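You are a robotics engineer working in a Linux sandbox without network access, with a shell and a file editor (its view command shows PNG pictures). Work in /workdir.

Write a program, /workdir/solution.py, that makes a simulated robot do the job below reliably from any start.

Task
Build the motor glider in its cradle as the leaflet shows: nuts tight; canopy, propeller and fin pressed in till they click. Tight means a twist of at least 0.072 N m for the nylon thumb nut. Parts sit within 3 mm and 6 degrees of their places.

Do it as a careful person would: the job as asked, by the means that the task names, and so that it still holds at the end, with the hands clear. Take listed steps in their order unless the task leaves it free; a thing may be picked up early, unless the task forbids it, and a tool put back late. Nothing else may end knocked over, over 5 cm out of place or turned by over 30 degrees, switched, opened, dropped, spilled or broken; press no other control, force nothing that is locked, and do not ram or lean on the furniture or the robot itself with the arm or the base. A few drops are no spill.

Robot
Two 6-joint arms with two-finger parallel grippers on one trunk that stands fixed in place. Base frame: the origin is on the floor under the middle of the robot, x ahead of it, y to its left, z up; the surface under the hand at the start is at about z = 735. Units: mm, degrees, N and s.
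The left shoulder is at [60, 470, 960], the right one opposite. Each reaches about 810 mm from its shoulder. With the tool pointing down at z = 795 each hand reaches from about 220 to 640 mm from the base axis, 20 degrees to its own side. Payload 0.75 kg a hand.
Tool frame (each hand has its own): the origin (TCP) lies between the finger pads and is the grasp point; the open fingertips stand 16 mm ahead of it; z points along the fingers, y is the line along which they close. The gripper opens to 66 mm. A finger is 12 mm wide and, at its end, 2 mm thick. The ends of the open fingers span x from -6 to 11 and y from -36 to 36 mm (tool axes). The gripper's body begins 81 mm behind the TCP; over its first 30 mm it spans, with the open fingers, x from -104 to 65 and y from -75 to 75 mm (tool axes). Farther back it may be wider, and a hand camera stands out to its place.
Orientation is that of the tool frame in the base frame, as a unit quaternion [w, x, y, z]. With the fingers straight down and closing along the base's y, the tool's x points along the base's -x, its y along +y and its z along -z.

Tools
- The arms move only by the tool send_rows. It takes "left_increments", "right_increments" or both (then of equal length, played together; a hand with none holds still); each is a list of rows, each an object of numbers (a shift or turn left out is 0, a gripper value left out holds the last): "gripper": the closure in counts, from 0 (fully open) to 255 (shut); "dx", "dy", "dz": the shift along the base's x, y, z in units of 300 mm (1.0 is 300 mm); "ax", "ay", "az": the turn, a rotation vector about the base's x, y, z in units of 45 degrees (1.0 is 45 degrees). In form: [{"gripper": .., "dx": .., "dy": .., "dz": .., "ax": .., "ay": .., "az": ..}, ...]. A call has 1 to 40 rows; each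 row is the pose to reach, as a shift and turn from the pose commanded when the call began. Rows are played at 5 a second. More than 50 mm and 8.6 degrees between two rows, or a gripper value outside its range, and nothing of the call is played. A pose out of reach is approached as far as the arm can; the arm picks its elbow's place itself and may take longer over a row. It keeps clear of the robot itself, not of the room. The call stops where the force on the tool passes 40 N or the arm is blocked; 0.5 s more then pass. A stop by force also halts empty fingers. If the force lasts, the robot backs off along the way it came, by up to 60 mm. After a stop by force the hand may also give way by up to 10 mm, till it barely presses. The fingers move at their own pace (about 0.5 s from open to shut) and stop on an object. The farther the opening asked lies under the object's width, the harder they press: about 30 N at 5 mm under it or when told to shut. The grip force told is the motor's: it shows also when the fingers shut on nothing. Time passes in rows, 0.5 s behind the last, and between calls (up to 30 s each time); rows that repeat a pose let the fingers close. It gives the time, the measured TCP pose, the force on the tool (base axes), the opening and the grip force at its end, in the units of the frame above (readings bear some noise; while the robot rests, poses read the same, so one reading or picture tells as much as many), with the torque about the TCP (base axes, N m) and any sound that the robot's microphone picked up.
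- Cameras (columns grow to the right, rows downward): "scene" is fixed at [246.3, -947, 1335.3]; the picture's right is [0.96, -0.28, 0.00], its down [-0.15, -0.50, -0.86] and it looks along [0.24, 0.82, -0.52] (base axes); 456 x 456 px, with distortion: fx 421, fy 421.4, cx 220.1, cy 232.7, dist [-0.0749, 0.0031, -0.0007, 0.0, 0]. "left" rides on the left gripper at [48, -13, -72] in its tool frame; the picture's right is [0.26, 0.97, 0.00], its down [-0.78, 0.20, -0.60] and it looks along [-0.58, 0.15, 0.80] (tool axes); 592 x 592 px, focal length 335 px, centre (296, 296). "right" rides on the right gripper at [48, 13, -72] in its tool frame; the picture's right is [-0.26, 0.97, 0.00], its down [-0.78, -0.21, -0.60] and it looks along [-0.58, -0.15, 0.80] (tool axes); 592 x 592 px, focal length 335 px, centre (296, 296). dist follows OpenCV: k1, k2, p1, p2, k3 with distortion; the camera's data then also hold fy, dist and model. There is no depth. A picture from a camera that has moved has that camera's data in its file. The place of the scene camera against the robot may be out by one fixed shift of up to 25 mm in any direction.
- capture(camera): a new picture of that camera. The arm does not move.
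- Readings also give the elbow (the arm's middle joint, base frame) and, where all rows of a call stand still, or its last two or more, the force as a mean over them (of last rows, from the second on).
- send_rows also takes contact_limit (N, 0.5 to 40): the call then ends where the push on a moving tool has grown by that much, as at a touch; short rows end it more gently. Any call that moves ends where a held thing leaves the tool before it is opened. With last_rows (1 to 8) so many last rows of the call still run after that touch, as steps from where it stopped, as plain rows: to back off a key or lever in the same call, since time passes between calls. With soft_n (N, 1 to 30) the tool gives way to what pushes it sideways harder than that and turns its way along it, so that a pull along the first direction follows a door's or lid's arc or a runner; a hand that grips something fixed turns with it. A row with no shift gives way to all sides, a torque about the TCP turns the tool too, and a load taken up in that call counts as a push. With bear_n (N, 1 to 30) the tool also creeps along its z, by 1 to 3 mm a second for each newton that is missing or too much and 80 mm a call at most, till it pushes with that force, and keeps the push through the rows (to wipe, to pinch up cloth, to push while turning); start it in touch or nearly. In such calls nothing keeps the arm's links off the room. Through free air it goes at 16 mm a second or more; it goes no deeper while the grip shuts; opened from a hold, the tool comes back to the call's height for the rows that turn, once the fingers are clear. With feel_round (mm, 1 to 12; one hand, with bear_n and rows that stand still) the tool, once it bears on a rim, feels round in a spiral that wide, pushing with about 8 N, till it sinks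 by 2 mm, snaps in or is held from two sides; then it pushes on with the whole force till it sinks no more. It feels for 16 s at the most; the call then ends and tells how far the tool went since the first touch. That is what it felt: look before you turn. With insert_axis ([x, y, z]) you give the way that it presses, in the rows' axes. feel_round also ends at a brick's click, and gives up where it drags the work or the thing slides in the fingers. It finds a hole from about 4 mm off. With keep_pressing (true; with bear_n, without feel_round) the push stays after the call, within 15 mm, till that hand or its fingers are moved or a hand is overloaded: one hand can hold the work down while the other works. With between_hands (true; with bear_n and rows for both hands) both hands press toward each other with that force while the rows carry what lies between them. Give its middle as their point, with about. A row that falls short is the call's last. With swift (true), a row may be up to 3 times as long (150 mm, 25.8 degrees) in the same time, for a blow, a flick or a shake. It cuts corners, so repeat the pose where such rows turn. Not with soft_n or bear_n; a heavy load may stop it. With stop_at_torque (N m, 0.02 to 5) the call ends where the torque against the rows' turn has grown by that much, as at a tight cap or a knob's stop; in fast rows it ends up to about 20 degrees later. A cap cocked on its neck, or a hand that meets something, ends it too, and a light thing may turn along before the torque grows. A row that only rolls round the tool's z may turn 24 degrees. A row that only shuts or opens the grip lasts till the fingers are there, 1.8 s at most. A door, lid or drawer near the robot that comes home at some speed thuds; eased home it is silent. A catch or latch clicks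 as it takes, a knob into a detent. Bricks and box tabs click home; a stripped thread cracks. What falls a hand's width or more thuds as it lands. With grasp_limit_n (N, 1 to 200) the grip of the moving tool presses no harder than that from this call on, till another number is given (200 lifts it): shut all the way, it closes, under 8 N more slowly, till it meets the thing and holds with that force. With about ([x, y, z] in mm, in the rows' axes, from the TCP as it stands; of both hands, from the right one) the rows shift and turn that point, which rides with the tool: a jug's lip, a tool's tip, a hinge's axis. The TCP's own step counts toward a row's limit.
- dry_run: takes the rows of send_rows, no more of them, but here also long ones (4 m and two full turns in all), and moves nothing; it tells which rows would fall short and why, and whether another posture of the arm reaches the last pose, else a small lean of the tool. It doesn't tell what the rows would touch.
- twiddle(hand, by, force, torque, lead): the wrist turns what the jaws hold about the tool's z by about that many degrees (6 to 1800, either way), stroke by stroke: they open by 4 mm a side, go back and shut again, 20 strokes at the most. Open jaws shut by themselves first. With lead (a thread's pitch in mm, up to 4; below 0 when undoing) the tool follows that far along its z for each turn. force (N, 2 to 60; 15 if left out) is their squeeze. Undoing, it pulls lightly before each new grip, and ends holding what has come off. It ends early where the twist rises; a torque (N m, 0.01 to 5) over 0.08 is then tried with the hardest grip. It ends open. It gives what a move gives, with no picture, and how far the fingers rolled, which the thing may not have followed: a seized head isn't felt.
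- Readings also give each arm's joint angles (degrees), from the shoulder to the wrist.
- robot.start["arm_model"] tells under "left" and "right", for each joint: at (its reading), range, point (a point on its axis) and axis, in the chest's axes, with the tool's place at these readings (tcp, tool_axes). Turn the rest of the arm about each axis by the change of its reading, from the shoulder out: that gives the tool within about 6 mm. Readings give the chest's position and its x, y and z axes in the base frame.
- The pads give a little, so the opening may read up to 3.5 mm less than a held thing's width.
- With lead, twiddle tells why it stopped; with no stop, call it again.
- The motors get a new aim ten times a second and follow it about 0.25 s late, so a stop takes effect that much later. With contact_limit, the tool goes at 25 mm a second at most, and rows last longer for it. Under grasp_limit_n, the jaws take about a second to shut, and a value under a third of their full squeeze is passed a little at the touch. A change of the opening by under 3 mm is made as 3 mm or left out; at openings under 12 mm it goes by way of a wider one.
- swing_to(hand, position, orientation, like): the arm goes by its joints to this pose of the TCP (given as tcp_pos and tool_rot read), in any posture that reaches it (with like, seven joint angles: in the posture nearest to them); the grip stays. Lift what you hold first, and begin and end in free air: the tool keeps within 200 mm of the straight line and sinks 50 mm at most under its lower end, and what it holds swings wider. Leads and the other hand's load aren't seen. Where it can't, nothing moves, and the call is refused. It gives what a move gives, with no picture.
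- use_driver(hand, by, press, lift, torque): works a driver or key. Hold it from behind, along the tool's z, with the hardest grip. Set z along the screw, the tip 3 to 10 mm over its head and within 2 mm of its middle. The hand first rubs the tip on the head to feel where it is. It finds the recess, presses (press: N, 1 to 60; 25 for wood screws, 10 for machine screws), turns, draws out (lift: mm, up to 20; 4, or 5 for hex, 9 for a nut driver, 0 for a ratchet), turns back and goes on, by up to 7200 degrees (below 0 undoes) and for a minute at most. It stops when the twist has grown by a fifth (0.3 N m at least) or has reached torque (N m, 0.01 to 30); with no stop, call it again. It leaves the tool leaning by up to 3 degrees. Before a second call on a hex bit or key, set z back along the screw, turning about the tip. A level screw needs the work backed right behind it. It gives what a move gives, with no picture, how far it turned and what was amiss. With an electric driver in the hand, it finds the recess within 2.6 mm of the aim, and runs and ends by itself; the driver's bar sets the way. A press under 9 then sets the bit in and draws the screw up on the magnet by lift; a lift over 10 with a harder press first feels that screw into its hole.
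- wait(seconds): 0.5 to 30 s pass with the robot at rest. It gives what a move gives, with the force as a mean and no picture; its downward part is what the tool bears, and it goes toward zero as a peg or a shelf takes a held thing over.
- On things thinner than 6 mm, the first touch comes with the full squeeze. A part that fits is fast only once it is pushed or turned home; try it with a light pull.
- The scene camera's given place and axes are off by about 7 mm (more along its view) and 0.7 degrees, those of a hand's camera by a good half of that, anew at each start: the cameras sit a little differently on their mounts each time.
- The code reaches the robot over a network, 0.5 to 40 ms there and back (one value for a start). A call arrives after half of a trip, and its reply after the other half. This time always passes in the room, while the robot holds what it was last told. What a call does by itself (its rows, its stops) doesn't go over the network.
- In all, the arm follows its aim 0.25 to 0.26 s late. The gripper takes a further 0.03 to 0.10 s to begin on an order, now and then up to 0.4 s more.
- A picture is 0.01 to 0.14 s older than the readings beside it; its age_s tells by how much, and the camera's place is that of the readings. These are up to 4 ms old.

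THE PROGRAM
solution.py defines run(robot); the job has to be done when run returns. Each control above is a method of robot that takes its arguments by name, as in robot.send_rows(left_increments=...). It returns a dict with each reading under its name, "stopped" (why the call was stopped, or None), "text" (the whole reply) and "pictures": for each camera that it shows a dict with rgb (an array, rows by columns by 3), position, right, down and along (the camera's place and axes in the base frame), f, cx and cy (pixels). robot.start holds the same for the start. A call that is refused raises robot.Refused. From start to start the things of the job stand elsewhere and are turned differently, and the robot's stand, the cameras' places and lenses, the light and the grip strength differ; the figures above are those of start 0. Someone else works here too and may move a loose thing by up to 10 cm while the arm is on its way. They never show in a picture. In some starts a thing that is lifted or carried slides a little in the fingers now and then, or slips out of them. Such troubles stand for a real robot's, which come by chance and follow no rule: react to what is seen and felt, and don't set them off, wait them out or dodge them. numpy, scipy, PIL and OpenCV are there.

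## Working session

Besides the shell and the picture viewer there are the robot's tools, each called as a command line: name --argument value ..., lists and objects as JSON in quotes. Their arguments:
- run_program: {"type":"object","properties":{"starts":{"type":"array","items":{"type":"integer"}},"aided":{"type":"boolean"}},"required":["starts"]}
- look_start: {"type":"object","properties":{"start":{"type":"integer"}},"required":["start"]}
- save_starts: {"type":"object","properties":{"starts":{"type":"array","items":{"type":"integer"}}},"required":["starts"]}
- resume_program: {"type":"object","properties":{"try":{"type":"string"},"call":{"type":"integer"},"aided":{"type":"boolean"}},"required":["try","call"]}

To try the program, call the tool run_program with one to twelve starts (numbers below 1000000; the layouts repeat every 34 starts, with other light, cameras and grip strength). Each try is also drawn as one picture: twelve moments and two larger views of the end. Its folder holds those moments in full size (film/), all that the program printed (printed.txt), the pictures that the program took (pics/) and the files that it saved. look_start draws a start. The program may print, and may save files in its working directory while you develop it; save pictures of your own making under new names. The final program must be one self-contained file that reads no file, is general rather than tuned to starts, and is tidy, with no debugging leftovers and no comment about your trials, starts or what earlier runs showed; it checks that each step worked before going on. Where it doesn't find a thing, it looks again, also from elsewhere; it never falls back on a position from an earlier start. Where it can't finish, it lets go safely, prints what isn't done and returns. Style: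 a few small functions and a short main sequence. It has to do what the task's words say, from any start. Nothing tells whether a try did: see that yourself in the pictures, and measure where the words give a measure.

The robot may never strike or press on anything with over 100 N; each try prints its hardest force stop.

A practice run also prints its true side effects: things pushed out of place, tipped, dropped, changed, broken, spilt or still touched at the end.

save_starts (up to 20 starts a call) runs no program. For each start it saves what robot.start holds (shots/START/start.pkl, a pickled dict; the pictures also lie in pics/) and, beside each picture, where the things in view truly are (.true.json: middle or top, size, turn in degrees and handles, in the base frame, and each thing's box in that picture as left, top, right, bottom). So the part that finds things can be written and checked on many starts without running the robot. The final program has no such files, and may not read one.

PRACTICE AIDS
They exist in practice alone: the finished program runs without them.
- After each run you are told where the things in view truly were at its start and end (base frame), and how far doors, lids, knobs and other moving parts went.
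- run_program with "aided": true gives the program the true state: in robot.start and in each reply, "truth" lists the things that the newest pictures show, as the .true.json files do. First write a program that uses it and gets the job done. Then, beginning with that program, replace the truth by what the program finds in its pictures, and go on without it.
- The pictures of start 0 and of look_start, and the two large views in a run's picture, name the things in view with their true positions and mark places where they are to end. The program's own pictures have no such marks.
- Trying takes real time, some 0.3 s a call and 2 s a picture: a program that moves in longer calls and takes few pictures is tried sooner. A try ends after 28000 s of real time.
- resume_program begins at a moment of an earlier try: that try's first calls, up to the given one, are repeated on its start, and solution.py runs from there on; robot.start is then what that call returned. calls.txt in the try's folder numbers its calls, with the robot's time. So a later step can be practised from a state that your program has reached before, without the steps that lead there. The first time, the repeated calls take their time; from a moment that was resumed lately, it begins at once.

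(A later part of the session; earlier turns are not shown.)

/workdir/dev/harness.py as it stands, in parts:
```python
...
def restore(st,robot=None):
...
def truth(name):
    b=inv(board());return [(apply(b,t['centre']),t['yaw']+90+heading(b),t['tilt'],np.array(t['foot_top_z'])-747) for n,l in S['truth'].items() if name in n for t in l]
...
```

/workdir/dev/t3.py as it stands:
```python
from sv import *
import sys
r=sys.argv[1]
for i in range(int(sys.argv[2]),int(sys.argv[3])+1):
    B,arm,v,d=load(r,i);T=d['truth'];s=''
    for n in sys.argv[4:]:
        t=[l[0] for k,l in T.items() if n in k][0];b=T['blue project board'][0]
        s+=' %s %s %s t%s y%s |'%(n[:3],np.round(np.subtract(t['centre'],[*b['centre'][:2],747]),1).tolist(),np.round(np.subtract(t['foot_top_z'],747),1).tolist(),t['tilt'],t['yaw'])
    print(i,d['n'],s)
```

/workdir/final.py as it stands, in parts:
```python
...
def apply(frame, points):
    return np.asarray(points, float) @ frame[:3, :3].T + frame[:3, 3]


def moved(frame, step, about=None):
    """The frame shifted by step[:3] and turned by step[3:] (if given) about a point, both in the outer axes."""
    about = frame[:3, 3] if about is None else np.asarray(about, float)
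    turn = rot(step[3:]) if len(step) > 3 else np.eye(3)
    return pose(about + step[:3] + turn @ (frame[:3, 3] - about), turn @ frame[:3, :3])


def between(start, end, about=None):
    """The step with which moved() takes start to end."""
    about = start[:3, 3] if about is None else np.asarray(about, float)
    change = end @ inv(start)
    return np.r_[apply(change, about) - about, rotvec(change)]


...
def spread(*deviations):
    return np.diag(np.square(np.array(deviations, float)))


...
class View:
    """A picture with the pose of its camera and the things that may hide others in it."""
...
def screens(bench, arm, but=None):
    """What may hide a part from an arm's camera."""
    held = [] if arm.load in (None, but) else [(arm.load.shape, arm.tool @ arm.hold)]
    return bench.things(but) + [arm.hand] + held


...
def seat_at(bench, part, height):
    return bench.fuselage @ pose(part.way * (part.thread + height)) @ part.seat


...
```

```bash
cd /workdir; cat src/i_main.py; cat dev/harness.py dev/x14.py dev/x15.py dev/x16.py
```

```text
from h_job import *  #DEV


# ---------------------------------------------------------------- the job

def plan_carry(bench, part, aside):
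    """Finds a part and a way to carry it; if there is none, draws the board nearer or lets the fingers graze things."""
    while True:
        search(bench, [part])
        if plan := bench.plan(part, aside):
            return plan
        nearer = max(bench.board_distance() - 45, NEAREST, bench.board_home[0] - LONGEST_PULL)
        if nearer > bench.board_distance() - 16 or not draw_board(bench, nearer):
            break
    if plan := bench.plan(part, aside, 2.5) or bench.plan(part, aside, 5):
        return plan
    part.lose(part.frame[:3, 3])
    raise Trouble(f'the {part.name} cannot be reached')


def carry(bench, part, aside=False):
    """Picks a part up. Gives the arm if its grip suits the seat; else puts the part where it can be taken better."""
    arm, grip, part.frame, hold, gap, goal, last = plan_carry(bench, part, aside)
    note('PLAN', part.name, arm.side, grip, last, angle((part.frame @ hold)[:3, 2], -Z), angle((goal @ part.grips[grip])[:3, 2], -Z), goal[:3, 3])  #DEV
    try:
        take(bench, arm, part, grip, hold, gap)
    except Trouble:
        part.shun(grip)
        raise
    lift(bench, arm)
    if last and not aside:
        part.seat = pose(part.seat[:3, 3], (inv(bench.fuselage) @ goal)[:3, :3])
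        return arm
    put_down(bench, arm, goal)
    return None


def keep_in_reach(bench, nut):
    """Moves a nut aside if the wing would be in the way of taking it."""
    for attempt in range(3):
        search(bench, [nut])
        if not bench.stays_in_reach(nut):
            carry(bench, nut, True)


def let_go(bench, arm):
    """Leaves the held part at its seat, and looks how it lies unless it has clicked."""
    part = arm.load
    release(bench, arm)
    if bench.other(arm).aim is not None:
        withdraw(bench.other(arm))
    if not part.clicked:
        inspect(bench, part, arm)


def seat(bench, part):
    """Fetches a part and puts it in its seat."""
    arm = next(filter(None, (carry(bench, part) for _ in range(4))), None)
    if arm is None:
        raise Trouble(f'no good grip on the {part.name}')
    if not part.way @ Z:
        hold_board(bench, bench.other(arm))
    for attempt in range(3):
        hover(bench, arm)
        note('CP', 'over%d' % bench.parts.index(part))  #DEV
        if poise(bench, arm) if part.drops else enter(bench, arm) and (part.thread or press(bench, arm)):
            return let_go(bench, arm)
        arm.glide(pose((part.depth + 10) * part.way) @ arm.tool)
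    raise Trouble(f'the {part.name} does not go in')


def push_home(bench, part):
    """Presses a part that is in its seat all the way in."""
    if part.crown is not None:
        inspect(bench, part, tamp(bench, part))
    else:
        arm, grip, part.frame, hold, gap, *_ = plan_carry(bench, part, False)
        if not part.way @ Z:
            hold_board(bench, bench.other(arm))
        take(bench, arm, part, grip, hold, gap)
        press(bench, arm)
        let_go(bench, arm)
    part.clicked |= part.clicks and is_flush(bench, part)


def install(bench, part):
    """Builds one part in, and makes sure of it."""
    search(bench, [part])
    if part.stuck or not (part.clicked or entered(bench, part)):
        part.stuck = False
        seat(bench, part)
    if part.thread and entered(bench, part):
        note('CP', 'on%d' % bench.parts.index(part))  #DEV
        tighten(bench, part)
    elif entered(bench, part) and not is_home(bench, part):
        push_home(bench, part)
        part.stuck = not is_home(bench, part)
    if not is_home(bench, part):
        raise Trouble(f'the {part.name} does not sit right')
    bench.set_done(part, True)
    note('CP', 'done%d' % bench.parts.index(part))  #DEV


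def recheck(bench, part):
    """Looks at a part that was built in, presses it if it is one that clicks, and takes it off the list if it is not home."""
    bench.set_done(part, False)
    part.frame, part.clicked = bench.fuselage @ part.seat, False
    inspect(bench, part)
    if part.clicks and entered(bench, part):
        push_home(bench, part)
        part.clicked |= bool(misfit(bench, part)[0] < 3)
    bench.set_done(part, is_home(bench, part))


def secure(bench):
    """Presses the parts that click once more, for as long as one of them has been heard to pop out."""
    for name in ('canopy', 'fin', 'propeller'):
        for part in bench.parts:
            if part.name == name and part.done and bench.unsnapped() > 0:
                recheck(bench, part)


def recover(bench):
    """Gets both hands empty and clear after something has gone wrong."""
    for arm in sorted(bench.arms, key=lambda arm: arm.load is not None):
        arm.relax()
        part, pinch = arm.load, apply(arm.tool, PINCH)
        if part is not None and (part.clicked or arm.holds() and part.frame is not None):
            release(bench, arm)
        elif part is not None and arm.holds():
            arm.glide(pose((part.depth + 10) * part.way + 10 * Z) @ arm.tool)
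            put_down(bench, arm, part.source)
            if part.home is None:
                part.lose(part.frame[:3, 3], True)
        elif part is not None or pinch[2] < 130:
            arm.load = None
            arm.grip(min(max(arm.gap, arm.width if part else 0) + 8, 66))
            arm.glide(pose(45 * Z) @ arm.tool)
            if part is not None:
                part.lose(pinch, True)
                if norm((pinch - seat_at(bench, part, 0)[:3, 3])[:2]) < part.shape.solids[0].radius + 8:
                    part.frame = seat_at(bench, part, 0)
                    inspect(bench, part)


def persist(bench, tries, task, *arguments):
    """Does a task, again after each mishap; tells whether it got done."""
    for attempt in range(tries):
        try:
            if bench.upset:
                recover(bench)
            bench.upset = False
            task(bench, *arguments)
            return True
        except Exception as trouble:
            print(f'{task.__name__}: {trouble}')
            note('TROUBLE', task.__name__, trouble if isinstance(trouble, Trouble) else __import__('traceback').format_exc())  #DEV
            bench.upset = True
    return False


def build(bench):
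    """Builds the parts in, in the leaflet's order, as far as that works."""
    while (part := next((part for part in bench.parts if not part.done), None)) and part.tries < 12:
        before, part.tries = bench.parts[bench.parts.index(part) - 1], part.tries + 1
        if part.name == 'propeller' and part.tries == 1:
            for nut in bench.parts[-2:]:
                persist(bench, 3, keep_in_reach, nut)
        if part.tries % 4 == 3 and before.done and not before.clicks:
            persist(bench, 1, recheck, before)
        elif persist(bench, 1, install, part):
            persist(bench, 1, secure)


def park_both(bench):
    bench.park(*bench.arms)


def run(robot):
    bench = Bench(robot)
    if persist(bench, 3, wake):
        persist(bench, 3, draw_board, HANDY)
        note('CP', 'pulled')  #DEV
        persist(bench, 1, search, bench.parts)
        note('CP', 'found')  #DEV
        build(bench)
        if not persist(bench, 3, return_board):
            print('Not done: putting the board back')
        persist(bench, 2, secure)
    persist(bench, 3, park_both)
    missing = [part.name for part in bench.parts if not part.done] + ['a click that has popped out'] * (bench.unsnapped() > 0)
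    print(f"Not done: {', '.join(missing)}" if missing else 'The glider is built.')
import sys,os,pickle,time,re
sys.path[:0]=['/workdir/src','/workdir/dev']
import numpy as np
np.set_printoptions(precision=2,suppress=True,linewidth=200)
import a_geom,d_arm,f_plan
from a_geom import *
S=dict(n=0,t=0,truth={},views=0,bench=None,tag='')
def fmt(a): return '%.2f'%a if isinstance(a,(float,np.floating)) else re.sub(r'\s+',' ',str(a))
def say(*a):
    if a[0]=='CP': return checkpoint(a[1])
    with open('log.txt','a') as f: f.write('%d %.0fs v%d '%(S['n'],S['t'],S['views']-1)+' '.join(map(fmt,a))+'\n')
    if a[0]=='TROUBLE' and 'Traceback' in str(a[-1]): print(a[-1]);checkpoint('crash');raise Stop()
a_geom.HOOKS[:]=[say]
class Stop(BaseException): pass
class Logged:
    def __init__(s,r): s.r=r;s.start=r.start;s.Refused=r.Refused;s.keep(r.start)
    def keep(s,r):
        for t in r.get('truth') or []:
            old=[u for u in S['truth'].get(t['name'],[]) if norm(np.subtract(u['centre'],t['centre']))>15]
            S['truth'][t['name']]=([t]+old)[:2 if 'nut' in t['name'] or 'servo' in t['name'] else 1]
    def __getattr__(s,name):
        def call(**k):
            if S['t']>S.get('limit',1e9) or os.path.exists('/workdir/STOP') or os.path.exists('STOP'): raise Stop()
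            r=getattr(s.r,name)(**k);S['n']+=1;S['t']=r.get('time',S['t']);s.keep(r)
            extra={a:b for a,b in r.items() if not a.startswith(('left','right','chest','time','text','stopped','pictures','truth','stops so','taken'))}
            if r.get('stopped') or extra: say('!!',r.get('stopped') or '',extra)
            if name!='capture':
                with open('calls.pkl','ab') as f: pickle.dump((S['n'],name,k,{a:b for a,b in r.items() if a not in('pictures','truth')}),f)
            return r
        return call
if not hasattr(d_arm.Arm,'look0'):
    d_arm.Arm.look0=d_arm.Arm.look
if not hasattr(d_arm.Arm,'calibrate0'): d_arm.Arm.calibrate0=d_arm.Arm.calibrate
def calibrate(self,camera,doubt):
    new=between(self.camera_at(self.errors),camera);self.calibrate0(camera,doubt);say('look',self.side[0],'new',new,'res',between(self.camera_at(self.errors),camera))
d_arm.Arm.calibrate=calibrate
def look(self,picture=None,landmarks=None):
    picture=picture or self.capture();v=self.look0(picture,landmarks);B=S['bench']
    if not self.located: say('look',self.side[0],'no grid')
    dump(B,'v%03d.pkl'%S['views'],dict(pic=picture,camera=v.camera,side=self.side,truth=dict(S['truth'])));S['views']+=1
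    return v
d_arm.Arm.look=look
def state(B):
    return dict(fuselage=B.fuselage,parts=[{k:v for k,v in p.__dict__.items() if k in('frame','done','seat','lost_at','source','clicked','stuck','upset','tries')} for p in B.parts],
      arms=[{k:(B.parts.index(v) if k=='load' and v is not None else v) for k,v in a.__dict__.items() if k!='robot'} for a in B.arms],extra={k:v for k,v in B.__dict__.items() if k not in('arms','parts','fuselage','robot','glider')})
def dump(B,name,more={}):
    pickle.dump(dict(state=state(B),n=S['n'],**more),open(name,'wb'))
def restore(st,robot=None):
    B=f_plan.Bench.__new__(f_plan.Bench);B.parts=f_plan.kit();B.fuselage=st['fuselage'];B.upset=False;B.arms=[];B.sounds={};B.__dict__.update(st.get('extra',{}))
    for p,d in zip(B.parts,st['parts']): p.__dict__.update({k:v for k,v in d.items() if k!='seat' or 'seat2' in st.get('extra',{})})
    for d in st['arms']:
        a=d_arm.Arm.__new__(d_arm.Arm);a.aim=None;a.mount_quality=1;a.__dict__.update(d);a.sounds=B.sounds;a.robot=robot
        if a.load is not None: a.load=B.parts[a.load]
        if len(a.errors)==18:
            a.errors=np.r_[a.errors,np.zeros(6)];P=np.zeros((24,24));P[:18,:18]=a.error_doubt*4;P[18:,18:]=d_arm.SCATTER;a.error_doubt=P;a.looked_from=a.joints;a.ready=a.located=True
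        B.arms.append(a)
    B.robot=robot;B.glider=f_plan.assembled([p for p in B.parts if p.done])
    return B
def checkpoint(name): say('CHECKPOINT',name,S['n']);dump(S['bench'],'cp_%s.pkl'%name)
def begin(robot,resume=None,n=None):
    R=Logged(robot)
    if resume:
        d=pickle.load(open(resume,'rb'));B=restore(d['state'],R);S['n']=n or d['n']
        for a in B.arms:
            if a.side+'_tcp_pos' in robot.start: a.read(robot.start)
    else: B=f_plan.Bench(R)
    B.seat2=1;S['bench']=B;return R,B
def board():
    t=S['truth']['blue project board'][0];return pose((*t['centre'][:2],747),(0,0,(t['yaw']+180)%180-90))
def from_truth(B,only=None):
    b=inv(board())
    for name in('battery','receiver','servo','canopy','nut'):
        P=[p for p in B.parts if p.name==name and not p.done and (only is None or p is only)];T=[t for n,l in S['truth'].items() if name in n for t in l if t['centre'][2]<790]
        for p,t in zip(P,T): p.frame=b@pose((*t['centre'][:2],t['foot_top_z'][0]),(0,0,t['yaw']+90))
def truth(name):
    b=inv(board());return [(apply(b,t['centre']),t['yaw']+90+heading(b),t['tilt'],np.array(t['foot_top_z'])-747) for n,l in S['truth'].items() if name in n for t in l]
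def start_no(): return int(os.getcwd().split('start')[-1])
from harness import *
import i_main
def run(robot):
    R,B=begin(robot);S['limit']=2000;t0=time.time()
    i_main.Bench=lambda robot:B
    try: i_main.run(R)
    except Stop: say('STOPPED');print('STOPPED', [p.name for p in B.parts if not p.done])
    print('cpu %.0f real %.0f sim %.0f'%(time.process_time(),time.time()-t0,S['t']))
from harness import *
import i_main
from i_main import *
from tp import rel
def run(robot):
    R,B=begin(robot);S['limit']=300;k=start_no()%4
    try:
        wake(B);draw_board(B,HANDY)
        p=B.parts[6];p.squeeze=(200,200,7,4)[k]
        arm=carry(B,p)
        hover(B,arm)
        if k==0:
            for g in (42,48,52,55,56.5):
                arm.step([np.zeros(6)]*4,np.linspace(arm.gap,g,4));say('open',g,arm.gap,arm.squeeze)
        if k==1:
            for f in (20,12,7,4):
                arm.step([np.zeros(6)]*4,0,grasp_limit_n=f);say('limit',f,arm.gap,arm.squeeze)
        check_load(B,arm,.3,.3);say('T0',arm.gap,arm.squeeze,rel(S['truth'],'tailpl'))
        say('poised',poise(B,arm),arm.gap,arm.squeeze)
        say('CP','poised')
        g=arm.gap;part=p;part.frame,arm.load=arm.tool@arm.hold,None
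        arm.step([np.zeros(6)]*12,np.linspace(g,63,12))
        arm.look();say('T1',arm.gap,rel(S['truth'],'tailpl'))
        arm.glide(pose(35*Z)@arm.tool,66)
        inspect(B,p,arm);say('T2',misfit(B,p),rel(S['truth'],'tailpl'))
    except (Stop,Trouble) as e: say('STOPPED',e)
from harness import *
import i_main
from i_main import *
def state_of(arm):
    r=arm.robot.capture(camera=arm.side);T=S['truth'];b=T['blue project board'][0]['centre']
    n=min([t for t in r['truth'] if 'nut' in t['name']] or T['nylon thumb nut'],key=lambda t:abs(t['centre'][2]-844));f=[l[0] for k,l in T.items() if 'fusel' in k][0]
    return n['yaw'],n['centre'][2],round(f['centre'][1]-b[1]+4)
def axis(arm): return np.r_[0,0,0,tool_for(arm.joints)[:3,2]]
def run(robot):
    R,B=begin(robot);S['limit']=620;k=[0,34,68,6,40,74,3,37].index(start_no())
    off,mode=[(3,'own'),(1,'tw8'),(2,'tw15'),(3,'own'),(1,'tw15'),(2,'own'),(3.5,'own'),(1,'tw8')][k]
    try:
        wake(B);draw_board(B,HANDY);nut=B.parts[9];search(B,[nut]);keep_in_reach(B,nut)
        install(B,B.parts[8]);seat(B,nut);say('CP','on')
        arm,tool=handiest(B,seat_at(B,nut,5)[:3,3]);z=tool[:3,2];x=unit(np.cross(Y,z));t=pose((0,0,0),np.c_[x,np.cross(z,x),z])
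        tool=pose(apply(tool,PINCH)-t[:3,:3]@(off,0,PINCH[2]),t[:3,:3]);tool=inv(B.fuselage)@tool
        def down():
            B.travel(arm,pose(30*Z)@B.fuselage@tool,24);inspect(B,nut,arm);rehearse(arm,pose(14*Z)@B.fuselage@tool,12);arrive(arm,B.fuselage@tool,14)
        def where(): return apply(inv(arm.tool),seat_at(B,nut,0)[:3,3])
        down();middle=arm.joints[5];stroke=np.linspace(-34,34,4);y0=state_of(arm)[0];say('PAR',off,mode,angle(arm.tool[:3,2],-Z),middle,where());tot=0
        if mode!='own':
            roll(arm,[middle-22],[22])
            for i in range(14):
                r=arm.read(R.twiddle(hand=arm.side,by=330 if i<6 else 200,force=int(mode[2:]),torque=0.1,lead=0.7));s=state_of(arm);d=(y0-s[0]+20)%360-20;y0=s[0];tot+=d
                say('TW',d,tot,s,arm.gap,'%.0f'%(arm.joints[5]-middle),where(),r['text'].split('chest axes')[-1].split(']]')[-1].replace('\n',' | '))
                if r['stopped'] and i>5: say('CP','stop%d'%i)
                if abs(s[2])>3 or norm(where()[:2])>4: unstraddle(arm,middle);down();say('AGAIN');roll(arm,[middle-22],[22])
                elif abs(arm.joints[5]-middle+22)>10: roll(arm,[middle-22],[22])
            return
        for batch in range(14):
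            st=roll(arm, middle + np.tile(np.r_[-stroke, stroke], 5)[4:], (5 * (4 * [22] + 4 * [13]))[4:])
            s=state_of(arm);d=(y0-s[0]+20)%360-20;y0=s[0];tot+=d
            say('LIGHT',d,tot,s,arm.gap,arm.squeeze,where())
            if st: unstraddle(arm,middle);down();say('AGAIN')
            if tot>1900: break
        say('CP','near');level=0;levels=[.06,.09,.12,.16,.2,.26]
        for i in range(60):
            roll(arm,3*[middle-18],3*[0])
            st=arm.rows(np.outer(np.arange(6,37,6),axis(arm)),0,stop_at_torque=levels[level]);m=-arm.moment@axis(arm)[3:];g,q,a=arm.gap,arm.squeeze,arm.joints[5]-middle+18
            arm.rows(np.zeros((1,6)),22);s=state_of(arm);d=(y0-s[0]+180)%360-180;y0=s[0];tot+=d
            say('FIRM',levels[level],'STOP' if 'torque' in st else st[:50] or 'pass','%.0f'%a,d,tot,s,'%.3f'%m,g,q)
            level=level+1 if 'torque' in st else max(level-1,0)
            if level==6: break
    except (Stop,Trouble) as e: say('STOPPED',e)
```

```bash
cd /workdir/runs; for r in 049_* 050_*; do echo "== $r $(grep -h PAR $r/log.txt | cut -d' ' -f4-8)"; grep -h FIRM $r/log.txt | awk '{printf "%s%s:%s ", substr($5,3), substr($6,1,1), ($6=="STOP"||$6=="pass")?$8:"?"}' | cut -c1-420; echo; done 2>/dev/null | grep -v '^$' | head -40; cd ../dev; python sv.py 048_start193 s400 25:h:n:170 26:h:n:170 27:h:n:170 28:h:n:170 2>&1 | tail -3; W=170 ./lg 048_start193 2000 | awk '$3>="v24" && $3<="v29" && length($3)==3' | grep -v look | head -30
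```

```text
== 049_start0 PAR 0.50 9 9.74
.00(:? .00(:? .00(:? .00(:? .00(:? .00(:? .00(:? .00(:? .00(:? .00(:? .00(:? .00(:? .00(:? .00(:? .00(:? .00(:? .00(:? .00(:? .00(:? .00(:? .00(:? 00(:? 
== 049_start1 PAR 1.50 9 5.83
.00(:? .00(:? .00(:? .00(:? .00(:? .00(:? .00(:? .00(:? .00(:? .00(:? .00(:? .00(:? .00(:? .00(:? .00(:? .00(:? .00(:? .00(:? .00(:? .00(:? .00(:? .00(:? 
== 049_start2 PAR 3 9 8.35
.00(:? .00(:? .00(:? .00(:? .00(:? .00(:? .00(:? .00(:? .00(:? .00(:? .00(:? .00(:? .00(:? .00(:? .00(:? .00(:? .00(:? .00(:? .00(:? .00(:? .00(:? .00(:? 
== 049_start3 PAR 0.50 10.50 0.18
00(:? .00(:? 00(:? 00(:? 00(:? 00(:? 00(:? 00(:? 
== 049_start34 PAR 1.50 0 9.34
.00(:? .00(:? .00(:? .00(:? .00(:? .00(:? .00(:? 00(:? .00(:? .00(:? 00(:? 00(:? .00(:? .00(:? 00(:? 00(:? 00(:? .00(:? .00(:? .00(:? .00(:? .00(:? 
== 049_start35 
== 050_start0 
== 050_start34 PAR 1 tw8 10.21 48.64
== 050_start40 PAR 1 tw15 9.61 45.62
== 050_start6 PAR 3 own 10.19 46.12
06S:3.00 09p:39.00 06p:-24.00 06p:0.00 06p:0.00 06p:0.00 06p:0.00 06p:0.00 06p:0.00 06p:0.00 06p:0.00 06p:0.00 06p:6.00 06p:0.00 06p:0.00 06p:0.00 06p:0.00 06p:0.00 06p:0.00 06p:0.00 06p:0.00 06p:0.00 06p:0.00 06p:0.00 06p:0.00 06p:0.00 06p:-1.00 06p:0.00 06p:0.00 06p:0.00 06p:0.00 06p:0.00 06p:0.00 06p:0.00 06p:0.00 06p:0.00 06p:0.00 06p:0.00 06p:0.00 06p:0.00 06p:0.00 06p:0.00 06p:0.00 06p:0.00 06p:0.00 06p:0.00 06
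== 050_start68 PAR 2 tw15 9.73 48.83
== 050_start74 PAR 2 own 10.05 45.89
06S:0.00 09p:32.00 06p:37.00 06p:46.00 06S:36.00 09p:0.00 06p:0.00 06p:0.00 06p:0.00 06p:0.00 06p:0.00 06p:0.00 06p:-1.00 06s:? 06p:0.00 06p:0.00 06p:0.00 06p:0.00 06p:0.00 06p:0.00 06p:0.00 06p:0.00 06p:0.00 06p:0.00 06p:0.00 06p:0.00 06p:0.00 06p:0.00 06p:0.00 06p:0.00 06p:0.00 06p:0.00 06p:0.00 06p:0.00 06p:0.00 06p:0.00 06p:0.00 06p:0.00 06p:0.00 06p:0.00 06p:0.00 06p:0.00 06p:0.00 06p:0.00 06p:0.00 06p:0.00 06p:
```

View /workdir/pics/m.png

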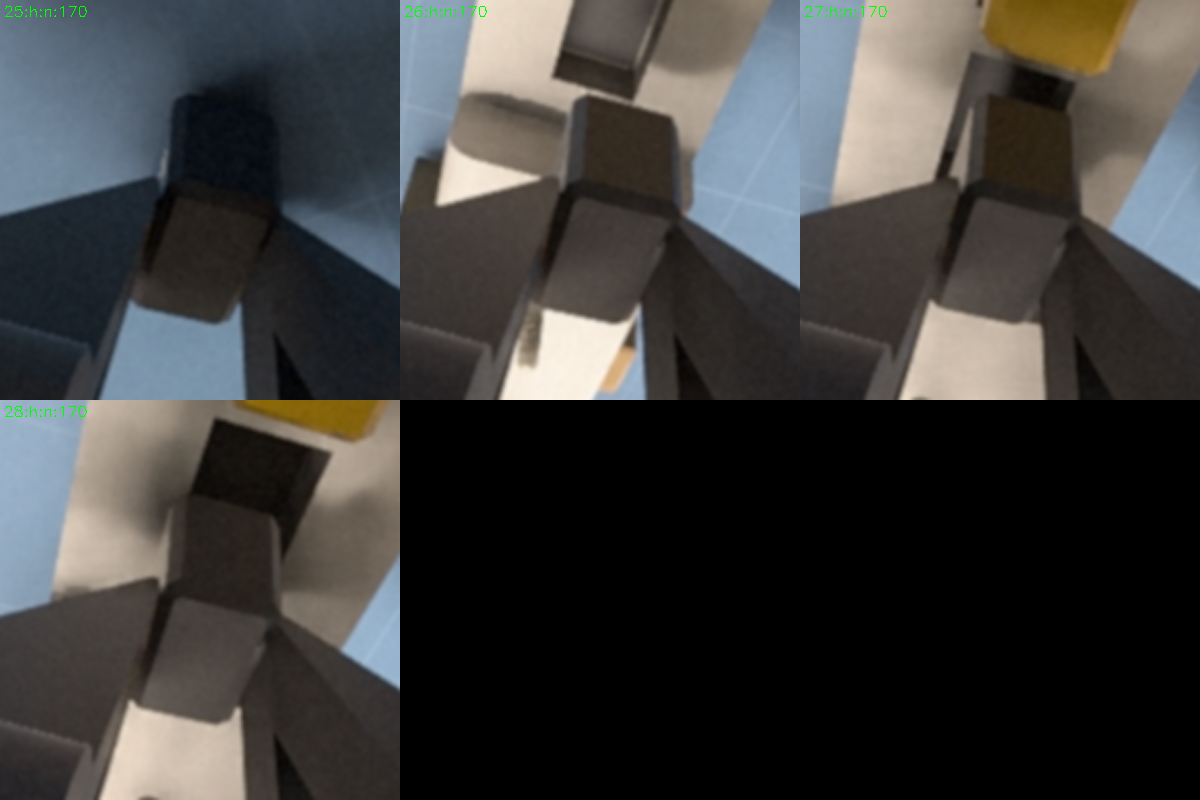

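```bash
cd /workdir/dev; python sv.py 048_start193 s400 25:h:170 26:h:170 27:h:170 2>&1 | tail -3; grep -E ' v(23|24|25|26|27|28) ' ../runs/048_start193/log.txt | grep -v look | cut -c1-170 | head -30; python t3.py 048_start193 24 29 receiver fusel | cut -c1-200; cd ../runs; for r in 049_start0 049_start1 049_start2 049_start3 049_start34; do grep -h FIRM $r/log.txt | head -24| cut -d' ' -f5-14 | awk '{printf "%s|",$0}' | sed -E 's/\([^)]*\)//g' | cut -c1-700; echo; done
```

```text
54 102s v23 measure receiver [(40, 49), (38, 49)] [ 0.17 0.14 -0.02 -0.01 -0.01 -1.61]
55 105s v23 rehearsed [ 0.38 4.09 -0.21 -0.2 0.08 0.16]
56 108s v23 rehearsed [ 1.34 0.15 1.58 -0.18 -0.09 -0.31]
57 108s v24 measure receiver [(45, 65), (49, 65)] [ 0.1 -0.06 -0.07 0.02 -0.03 0.67]
58 112s v24 arrived [-1.16 -0.59 -0.08 0.45 0.07 0.22] [-1.1 0.7 -0.8]
60 113s v24 gripped 13.00 27.90 14 [-2.08 -0.47 0.07] [-0.5 1.1 1.3]
61 113s v25 load receiver [(36, 44), (29, 54)] [-0.78 0.01 0.34 1.38 0.01 0.4 ]
61 113s v25 lift [0. 0. 0.] 25
64 118s v26 load receiver [(38, 44), (30, 45)] [-0.21 0.02 0.34 0.02 -0.15 0. ]
64 118s v26 glider [(180, 190)] [-0.63 0.63 0.06 -0. -0.27 0.17]
64 118s v26 offset 42.62 [ 0.85 -1.86 0. ] [-0.91 1.07 -0.13]
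65 122s v26 rehearsed [ 4.26 0.3 7.6 -0.52 -0.73 0.18]
66 125s v26 rehearsed [ 0.93 0.61 0.34 -0.05 0.05 -0.25]
67 125s v27 load receiver [(24, 43), (17, 50)] [-0.01 0.02 -0.01 0.01 0.42 0. ]
67 125s v27 glider [(164, 223)] [-0.55 0.69 0.01 -0.01 -0.13 0.11]
67 125s v27 offset 17.66 [0.76 0.96 0. ] [ 0.45 -0.07 -0.1 ]
67 125s v27 CHECKPOINT over1 67
68 128s v27 peck 4.09 [-0.23 -0.74 0. ] [0. 1.5 6.1]
69 130s v27 peck 3.16 [-0.78 1.9 0. ] [-3.2 5.7 5.1]
70 133s v27 peck 3.76 [-1. 0.49 0. ] [-1.8 4.4 4.7]
71 133s v28 load receiver [(15, 20), (21, 43)] [-0.01 0.02 -0.05 0.01 -0.08 -0.01]
71 133s v28 glider [(117, 210)] [ 0.82 0.71 -2.42 0.01 0.03 -0.01]
71 133s v28 offset 9.65 [-2.16 0.28 0. ] [-0.36 -0.09 -0.32]
72 136s v28 peck 4.99 [0.81 0.11 0. ] [-2.9 3.1 6.7]
73 139s v28 peck 4.49 [0.29 0.05 0. ] [-3.8 4.2 6.1]
74 142s v28 peck 5.40 [ 0.9 -0.92 0. ] [-2.6 1.7 5.4]
24 57  rec [109.0, 256.0, 10.0] [0.0, 20.0] t0 y136.0 | fus [15.0, -3.0, 68.0] [36.0, 100.0] t0 y-90.0 |
25 61  rec [108.0, 254.0, 10.0] [0.0, 20.0] t1 y136.0 | fus [15.0, -3.0, 68.0] [36.0, 100.0] t0 y-90.0 |
26 64  rec [15.0, 95.0, 107.0] [97.0, 117.0] t1 y91.0 | fus [15.0, -3.0, 68.0] [36.0, 100.0] t0 y-90.0 |
27 67  rec [15.0, 98.0, 82.0] [72.0, 92.0] t0 y91.0 | fus [15.0, -3.0, 68.0] [36.0, 100.0] t0 y-90.0 |
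28 71  rec [13.0, 97.0, 72.0] [61.0, 82.0] t1 y90.0 | fus [16.0, 7.0, 67.0] [34.0, 100.0] t0 y-90.0 |
29 75  rec [16.0, 96.0, 71.0] [61.0, 81.0] t1 y91.0 | fus [16.0, 6.0, 67.0] [34.0, 99.0] t0 y-90.0 |
24.00  -0.017 0.042 0.069 14.90 29.70 |20.00  -0.019 0.059 0.074 13.90 29.30 |23.00  -0.002 0.056 0.042 14.90 30.80 |22.00  -0.028 0.000 0.069 13.90 30.70 |22.00  0.000 0.048 0.054 14.90 30.60 |22.00  -0.029 0.060 0.054 13.90 30.00 |24.00  -0.004 0.080 0.089 14.90 29.90 |22.00  0.036 0.048 0.018 13.90 30.30 |23.00  -0.036 0.070 0.077 14.90 29.80 |20.00  0.012 0.024 0.024 13.90 29.80 |23.00  -0.001 0.092 0.063 14.90 29.70 |22.00  -0.030 0.057 -0.001 13.90 30.20 |23.00  -0.025 0.060 0.033 14.90 30.00 |23.00  0.041 0.120 0.089 14.90 30.20 |22.00  -0.059 0.051 0.031 14.90 30.20 |23.00  -0.010 0.103 0.074 13.90 30.00 |27.00  -0.044 0.065 0.049 14.50 29.90 |22.00  -0.012 0.032 0.050 13.90 30.20 |1

23.00  -0.023 0.056 0.031 13.90 15.00 |24.00  -0.004 0.019 0.079 15.00 22.80 |22.00  -0.013 0.034 0.008 14.30 16.00 |23.00  -0.009 0.024 0.056 15.00 23.30 |22.00  -0.012 0.033 0.038 14.30 16.10 |22.00  0.010 0.047 0.053 15.00 19.00 |23.00  -0.023 0.038 0.056 14.30 16.00 |22.00  -0.016 0.061 0.034 15.00 18.80 |22.00  -0.068 0.070 0.040 14.30 16.00 |23.00  -0.035 0.028 0.030 15.00 23.10 |-1.00  0.000 0.001 -0.008 14.30 15.10 |23.00  -0.031 0.036 0.045 14.30 15.30 |23.00  -0.059 0.033 0.061 15.00 23.40 |23.00  -0.036 0.059 0.048 14.30 16.10 |13.00  -0.043 0.037 0.092 15.00 27.10 |28.00  -0.022 0.028 0.028 14.30 16.00 |22.00  -0.020 0.020 0.060 15.00 27.20 |24.00  -0.009 0.058 0.059 14.30 15.50 

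24.00  -0.037 0.025 0.028 13.90 33.00 |23.00  0.009 0.006 0.016 14.90 33.10 |22.00  -0.034 0.023 0.033 13.90 27.80 |24.00  -0.027 0.027 0.038 14.90 33.30 |22.00  -0.018 0.003 0.032 13.90 32.50 |23.00  0.002 0.034 0.053 14.90 32.50 |22.00  -0.019 0.037 0.028 13.90 32.70 |23.00  -0.047 0.057 0.021 14.90 32.90 |22.00  -0.025 0.044 0.070 13.90 32.00 |23.00  -0.009 0.060 0.007 14.90 32.50 |22.00  0.003 0.052 0.051 13.90 32.90 |23.00  -0.008 0.028 0.030 14.90 32.90 |22.00  -0.035 0.038 0.063 13.90 31.80 |22.00  -0.010 0.058 0.036 14.90 32.90 |23.00  0.014 0.095 0.085 13.90 32.00 |12.00  -0.035 0.019 0.032 14.90 33.60 |24.00  -0.021 0.050 0.038 14.40 33.70 |22.00  -0.056 0.033 -0.010 14.90 20.20 |2

2.00  -0.031 0.171 0.019 14.20 20.50 |21.00  0.009 0.081 0.050 12.50 9.50 |8.00  -0.001 0.028 0.020 11.00 3.90 |0.00  -0.060 0.039 -0.011 11.60 2.10 stopped|0.00  -0.019 0.099 0.059 10.70 0.30 |0.00  -0.041 0.021 0.011 10.70 0.10 |0.00  -0.020 0.040 0.061 10.70 0.10 |0.00  -0.011 0.051 0.050 10.70 0.50 |

24.00  -0.003 0.059 0.053 14.00 27.80 |23.00  -0.044 0.067 0.044 15.00 28.30 |23.00  -0.037 0.036 0.030 14.00 27.80 |23.00  -0.044 0.063 0.064 15.00 28.20 |23.00  -0.057 0.088 0.092 14.00 27.80 |22.00  -0.045 0.078 0.068 14.70 27.90 |16.00  -0.014 0.220 0.087 14.30 28.20 |7.00  -0.001 0.129 0.121 14.00 27.90 |23.00  -0.062 0.065 0.075 15.00 28.10 |17.00  -0.032 0.298 0.206 14.30 28.20 |9.00  -0.040 0.067 0.028 14.00 28.20 |6.00  -0.021 0.042 0.054 14.50 28.20 |15.00  0.013 0.086 0.061 15.00 28.80 |16.00  -0.036 0.090 0.044 14.00 27.80 |4.00  0.006 0.310 0.257 14.30 27.80 |3.00  -0.070 0.021 0.017 14.00 27.40 |8.00  -0.041 0.074 0.024 14.50 28.20 |10.00  -0.050 0.025 0.034 14.00 27.80 |13.00 
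```

View /workdir/pics/m.png

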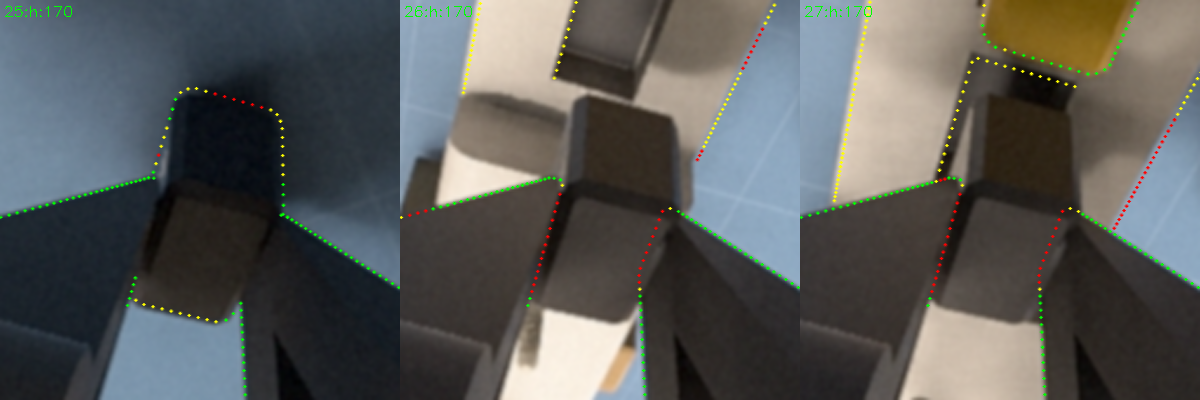

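```bash
cd /workdir/dev; cat > pk.py <<'E'
import sys,glob,re,collections
out=collections.defaultdict(list)
for f in sorted(sum([glob.glob('/workdir/runs/%s_*/log.txt'%r) for r in sys.argv[1:]],[])):
    name=side=None;n=0
    for l in open(f):
        w=l.split()
        if w[3]=='PLAN': name,side=w[4],w[5][0]
        if w[3]=='peck': n+=1
        elif w[3] in('push','seated','TROUBLE','PLAN') and n: out[name].append('%d%s'%(n,side));n=0
for k,v in out.items(): print(k,' '.join(v))
E
python pk.py 048; cat > gl.py <<'E'
import sys,time;from harness import *
from i_main import *
a_geom.HOOKS[:]=[]
def load(run,v):
    d=pickle.load(open('/workdir/runs/%s/v%03d.pkl'%(run,v),'rb'));B=restore(d['state']);arm=[a for a in B.arms if a.side==d['side']][0]
    view=View(d['pic'],d['camera']);view.hand=arm.hand;S['truth']=d['truth'];return B,arm,view
if __name__=='__main__':
  for v in map(int,sys.argv[2:]):
    B,arm,view=load(sys.argv[1],v);others=[t for t in screens(B,arm) if t[0] is not B.glider];point=seat_at(B,arm.load,10)[:3,3] if arm.load else apply(arm.tool,PINCH)
    print(v,arm.side,B.fuselage[:3,3],truth('fusel')[0][0]);t=time.time()
    for y in range(0,33,4):
        f=view.fit(B.glider,moved(FUSELAGE_HOME,y*Y),spread(.7,2,2,.5,.7,.2),others,(10,5,3,2),point);print('  ',y,f[2:],between(FUSELAGE_HOME,f[0],point)[:3],end='')
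    print('\n',time.time()-t)
E
python gl.py 048_start193 27 28 29 34
```

```text
battery 1l 1l 1l 1l 1l 1l 1l 1l 1l 1l 1l 1l 1l
receiver 1l 1l 1l 1l 1l 2l 1l 4l 1l 15l 27l 1l 2l 1l 1l 1l 1l 5l
servo 1r 2r 1r 1r 1r 1r 1r 1r 1r 1r 1r 1r 1r 1r 1r 1r 1r 1r 1l 1r 1r 1r 1r
canopy 1l 1l 1l 1l 1l 2l 1l 1l 1l 1l 1l
propeller 3l 1l 2l 1l 11l 1l 1l 1l 1l 1l 1l
fin 6r 6r 4r 6r 6r 6r 6r 4r 6r 3r
wing 1r 1r 2r 7r 1r 1r 1l 1r 1r 2r
nut 1l 2l 1l 1r 1l 1l 14l 1l 1r 1r 1l 1r 4l 1l 1r 1r 2l 27r 1r 2r
27 left [14.96  0.63  0.07] [15. -3. 68.]
   0 (164, 223) [-0.56  0.71  0.06]   4 (165, 223) [-0.56  0.74  0.09]   8 (153, 238) [-0.57  7.63  0.11]   12 (148, 241) [-0.57 11.94  0.01]   16 (143, 239) [-0.58 15.98  0.02]   20 (139, 231) [-0.58 20.    0.  ]   24 (132, 217) [-0.59 24.   -0.  ]   28 (123, 198) [-0.59 28.    0.01]   32 (114, 177) [-0.59 32.26  0.02]
 0.3622159957885742
28 left [14.78  0.69  0.03] [16.  7. 67.]
   0 (117, 207) [ 0.82  0.35 -2.43]   4 (130, 232) [ 0.83  4.2  -2.35]   8 (143, 247) [ 0.83  7.97 -2.26]   12 (166, 255) [ 0.83 10.35 -2.21]   16 (150, 256) [ 0.84 15.51 -2.17]   20 (147, 246) [ 0.84 19.33 -2.15]   24 (143, 235) [ 0.84 23.18 -2.15]   28 (133, 217) [ 0.84 27.35 -2.2 ]   32 (112, 198) [ 0.84 31.93 -2.32]
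 0.3840515613555908
29 left [15.77  0.72 -2.44] [16.  6. 67.]
   0 (127, 228) [ 0.79  0.3  -3.  ]   4 (141, 244) [ 0.79  4.18 -2.95]   8 (168, 257) [ 0.8   9.11 -2.87]   12 (167, 257) [ 0.79  9.12 -2.85]   16 (154, 254) [ 0.8  15.43 -2.82]   20 (149, 239) [ 0.8  19.39 -2.82]   24 (138, 222) [ 0.8  23.88 -2.89]   28 (133, 203) [ 0.81 28.   -2.93]   32 (127, 183) [ 0.81 32.   -2.93]
 0.37280774116516113
34 left [15.75 15.88 -2.97] [16. 21. 66.]
   0 (99, 180) [0.68 0.01 1.95]   4 (109, 192) [0.65 4.01 1.79]   8 (110, 190) [0.67 8.01 2.03]   12 (114, 197) [ 0.66 12.02  2.03]   16 (87, 226) [ 0.59 16.06  0.95]   20 (161, 242) [ 0.21 19.95 -4.75]   24 (192, 255) [ 0.19 24.8  -4.72]   28 (193, 255) [ 0.19 24.82 -4.7 ]   32 (180, 253) [ 0.16 31.36 -4.7 ]
 0.3748645782470703
```

```bash
cd /workdir/runs; for s in 187 188 190 194; do awk '/PLAN fin/{p=1} /PLAN wing/{p=0} p' 048_start$s/log.txt | grep -E 'peck|offset|push|!!' | cut -d' ' -f3- | cut -c1-100 | head -14; echo; done; cd ../dev; python t3.py 048_start187 60 80 fin tailpl fusel | grep -v 'fin \[10' | cut -c1-200 | head -8
```

```text
v94 offset 46.92 [ 3.76 -2.8 0. ] [-1.79 -1.32 -0.23]
v95 offset 22.55 [-1.07 -0.63 0. ] [-0.35 0.18 -0.27]
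v95 peck 3.89 [-0.28 -1.54 0. ] [-3.5 -2.2 8.5]
v95 peck 3.84 [-2.24 0.94 0. ] [-3.7 -2.7 8. ]
v95 peck 3.93 [-1.57 0.21 0. ] [-4.8 -2.2 8.8]
v96 offset 16.15 [-3.81 -0.56 0. ] [-0.74 1.02 -0.62]
v96 peck 5.04 [-1.79 -0.29 0. ] [-7.4 -1.3 12. ]
v96 peck 4.64 [-0.69 -0.99 0. ] [-6.2 -3.4 12.2]
v96 peck 0.54 [ 1.64 -0.2 0. ] [-3.7 -0.3 3.4]
v97 offset 6.49 [0.96 0.18 0. ] [ 0.2 -0.17 -0.12]
v97 push 3.00 1.71 [1.86 0.7 0. ] [-2.6 0. 8.5]
v97 !!  {'heard': 'snap'}
v97 push 5.50 0.65 [1.47 0.53 0. ] [-1.9 0.7 13.9]

v118 offset 45.39 [ 3.06 -6.36 0. ] [-1.14 0.44 -0.32]
v119 offset 22.53 [-0.92 -0.48 0. ] [0. 0.11 0.02]
v119 peck 2.59 [-1.64 -1.04 0. ] [-3.4 -1.7 7.3]
v120 offset 15.21 [-2.78 -1.52 0. ] [ 0.32 0.74 -0.2 ]
v120 peck 4.21 [-2.43 0.78 0. ] [-4.2 -2.9 11.3]
v120 peck 3.28 [-1.87 -0.77 0. ] [-5.1 -3.2 11.4]
v121 offset 15.38 [-5.28 -1.68 0. ] [ 0.03 1.27 -0.32]
v121 peck -1.70 [0.62 0.3 0. ] [-2.2 -0.8 0.7]
v122 offset 3.48 [0.24 0.09 0. ] [-0.64 -0.34 -0.07]
v122 push 3.00 2.73 [0.28 0.07 0. ] [-1.6 -1.4 10.9]
v122 !!  {'heard': 'snap'}
v122 push 5.50 1.34 [ 0.27 -0.39 0. ] [-3. -0.3 15.1]

v80 offset 45.08 [ 4.41 -2.35 0. ] [-1.4 -0.48 0.46]
v81 offset 22.24 [-0.62 -0.3 0. ] [-0.17 0.41 0.31]
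v81 peck 4.20 [-0.94 -0.18 0. ] [-2.5 -2.1 7.4]
v81 peck 3.47 [-2.77 0.56 0. ] [-3.5 -1.6 7.7]
v81 peck 3.19 [-1.94 0.14 0. ] [-3.8 -2.5 7.9]
v82 offset 15.72 [-5.78 -0.93 0. ] [-0.19 0.61 -0.8 ]
v82 peck 5.55 [-0.51 0.25 0. ] [-5.1 -2.1 10.1]
v82 peck 6.18 [-0.28 0.56 0. ] [-5.6 -2.4 10.9]
v82 peck -0.53 [1.18 0.43 0. ] [-2.4 -0.5 2.1]
v83 offset 6.25 [1.34 0.04 0. ] [-0.55 0.33 -0.01]
v83 !!  {'heard': 'snap'}
v83 push 3.00 0.93 [ 0.99 -0.33 0. ] [-2.2 0.6 12. ]
awk: fatal: cannot open file `048_start187/log.txt' for reading: No such file or directory
Traceback (most recent call last):
  File "/workdir/dev/t3.py", line 5, in <module>
    B,arm,v,d=load(r,i);T=d['truth'];s=''
              ~~~~^^^^^
  File "/workdir/dev/sv.py", line 7, in load
    d=pickle.load(open(rd(r)+'/v%03d.pkl'%i,'rb'));B=restore(d['state']);arm=B.arms[d['side']=='right'];return B,arm,View(d['pic'],d['camera']),d
                       ~~^^^
  File "/workdir/dev/sv.py", line 5, in rd
    def rd(r): return sorted(glob.glob(f'/workdir/runs/{r}*'))[0]
                      ~~~~~~~~~~~~~~~~~~~~~~~~~~~~~~~~~~~~~~~~^^^
IndexError: list index out of range
```

```bash
cd /workdir/runs; ls -d 048* | tr '\n' ' '; for s in 188 194; do awk '/PLAN fin/{p=1} /PLAN wing/{p=0} p' 048_start$s/log.txt | grep -E 'look|gripped|load|glider|rehearsed' | tail -14| cut -d' ' -f3- | cut -c1-120 ; echo; done; cd ../dev; python t3.py 048_start188 95 97 fin tailpl fusel | cut -c1-220; sed -i 's/^def rd(r)/def rd(r)/' sv.py; python sv.py 048_start188 s400 95:h:200 96:h:200 97:h:200
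```

```text
048_start188 048_start189 048_start190 048_start191 048_start192 048_start193 048_start194 048_start195 048_start196 048_start197 048_start198 048_start204 v93 look r new [ 0.39 0.28 0.13 -0.07 0.06 0.02] res [ 0.18 0.11 0.01 -0.03 0.04 -0. ]
v94 load fin [(91, 121), (106, 120)] [ 0.11 0.03 -0.2 -0.02 -0.81 0.18]
v94 glider [(286, 326)] [ 1.01 -1.19 0.08 0. 0.74 0.03]
v94 rehearsed [ 2.46 1.36 11.31 0.29 -1.4 -0.3 ]
v94 rehearsed [-1.18 -0.38 -0.2 0.13 -0.13 -0.17]
v94 look r new [ 0.59 0.12 0.06 -0.03 0.19 0.01] res [ 0.32 0.15 -0.01 -0.04 0.08 -0. ]
v95 load fin [(99, 121)] [ 0.06 -0.06 0.19 0.12 -0.49 0.12]
v95 glider [(307, 357)] [ 1.15 -1.09 0.17 0. 0.67 0.04]
v95 look r new [-0.21 0.25 -0.09 -0.03 -0.04 0.03] res [-0.08 0.07 -0.03 -0.02 -0.02 0. ]
v96 load fin [(92, 102)] [-0.14 -0.01 0.04 0.5 0.5 0. ]
v96 glider [(336, 363), (336, 363)] [ 2.9 -0.37 -3.15 1.18 0.11 0.66]
v96 look r new [ 0.01 -0.05 0.1 0.04 0.04 -0.01] res [ 0.02 -0.03 0.02 0.01 0.01 -0. ]
v97 load fin [(92, 102)] [ 0.01 -0.09 -0.13 0.05 -0.48 0.07]
v97 glider [(303, 335)] [ 3.48 -0.69 0.05 0.35 0.59 0.74]

v79 look r new [-0.34 -0.33 -0.09 0.07 -0.12 0.1 ] res [-0.13 -0.14 0. 0.04 -0.03 0. ]
v80 load fin [(89, 117), (104, 116)] [ 0.09 0.02 0.24 0.24 -0.46 -0.05]
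v80 glider [(270, 313)] [-0.7 -0.97 0.17 -0. 0.19 -0.4 ]
v80 rehearsed [ 1.69 0.72 12.58 0.53 -1.16 -0.33]
v80 rehearsed [-0.55 -0.34 -0.49 -0.17 0.24 0.35]
v80 look r new [ 0.26 -0.02 -0.24 0.06 0.07 0.01] res [ 0.08 -0.03 -0.01 0.01 0.02 -0. ]
v81 load fin [(90, 122), (101, 123)] [ 0.04 0.04 0.05 0.06 -0.05 0.04]
v81 glider [(302, 339)] [-0.63 -0.95 0.13 0.01 0.13 -0.4 ]
v81 look r new [ 0.12 -0.18 0.39 -0.01 0.02 -0.04] res [ 0.09 -0.03 0.05 0. 0.02 -0.01]
v82 load fin [(90, 99)] [-0.15 -0.08 0.2 0.5 0.38 -0.09]
v82 glider [(325, 352), (326, 352)] [ 2.82 -0.08 -3.23 0.42 -0.04 0.64]
v82 look r new [-0.06 0.41 -0.01 -0.2 0.06 0.08] res [ 0.04 0.27 -0.03 -0.09 0.02 0.01]
v83 load fin [(83, 99)] [-0.12 0.03 0.11 0.17 -0.02 -0.01]
v83 glider [(264, 312)] [ 2.43 0.05 -1.02 0.81 -0.04 0.26]

95 329  fin [17.0, -181.0, 117.0] [74.0, 160.0] t2 y-91.0 | tai [18.0, -176.0, 66.0] [64.0, 69.0] t0 y-89.0 | fus [16.0, -4.0, 68.0] [36.0, 100.0] t0 y-89.0 |
96 333  fin [16.0, -180.0, 107.0] [65.0, 150.0] t2 y-91.0 | tai [20.0, -175.0, 63.0] [60.0, 67.0] t1 y-89.0 | fus [16.0, -3.0, 67.0] [34.0, 99.0] t0 y-89.0 |
97 337  fin [21.0, -180.0, 101.0] [58.0, 144.0] t2 y-90.0 | tai [21.0, -176.0, 66.0] [63.0, 70.0] t1 y-89.0 | fus [16.0, -4.0, 68.0] [36.0, 100.0] t1 y-89.0 |
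```

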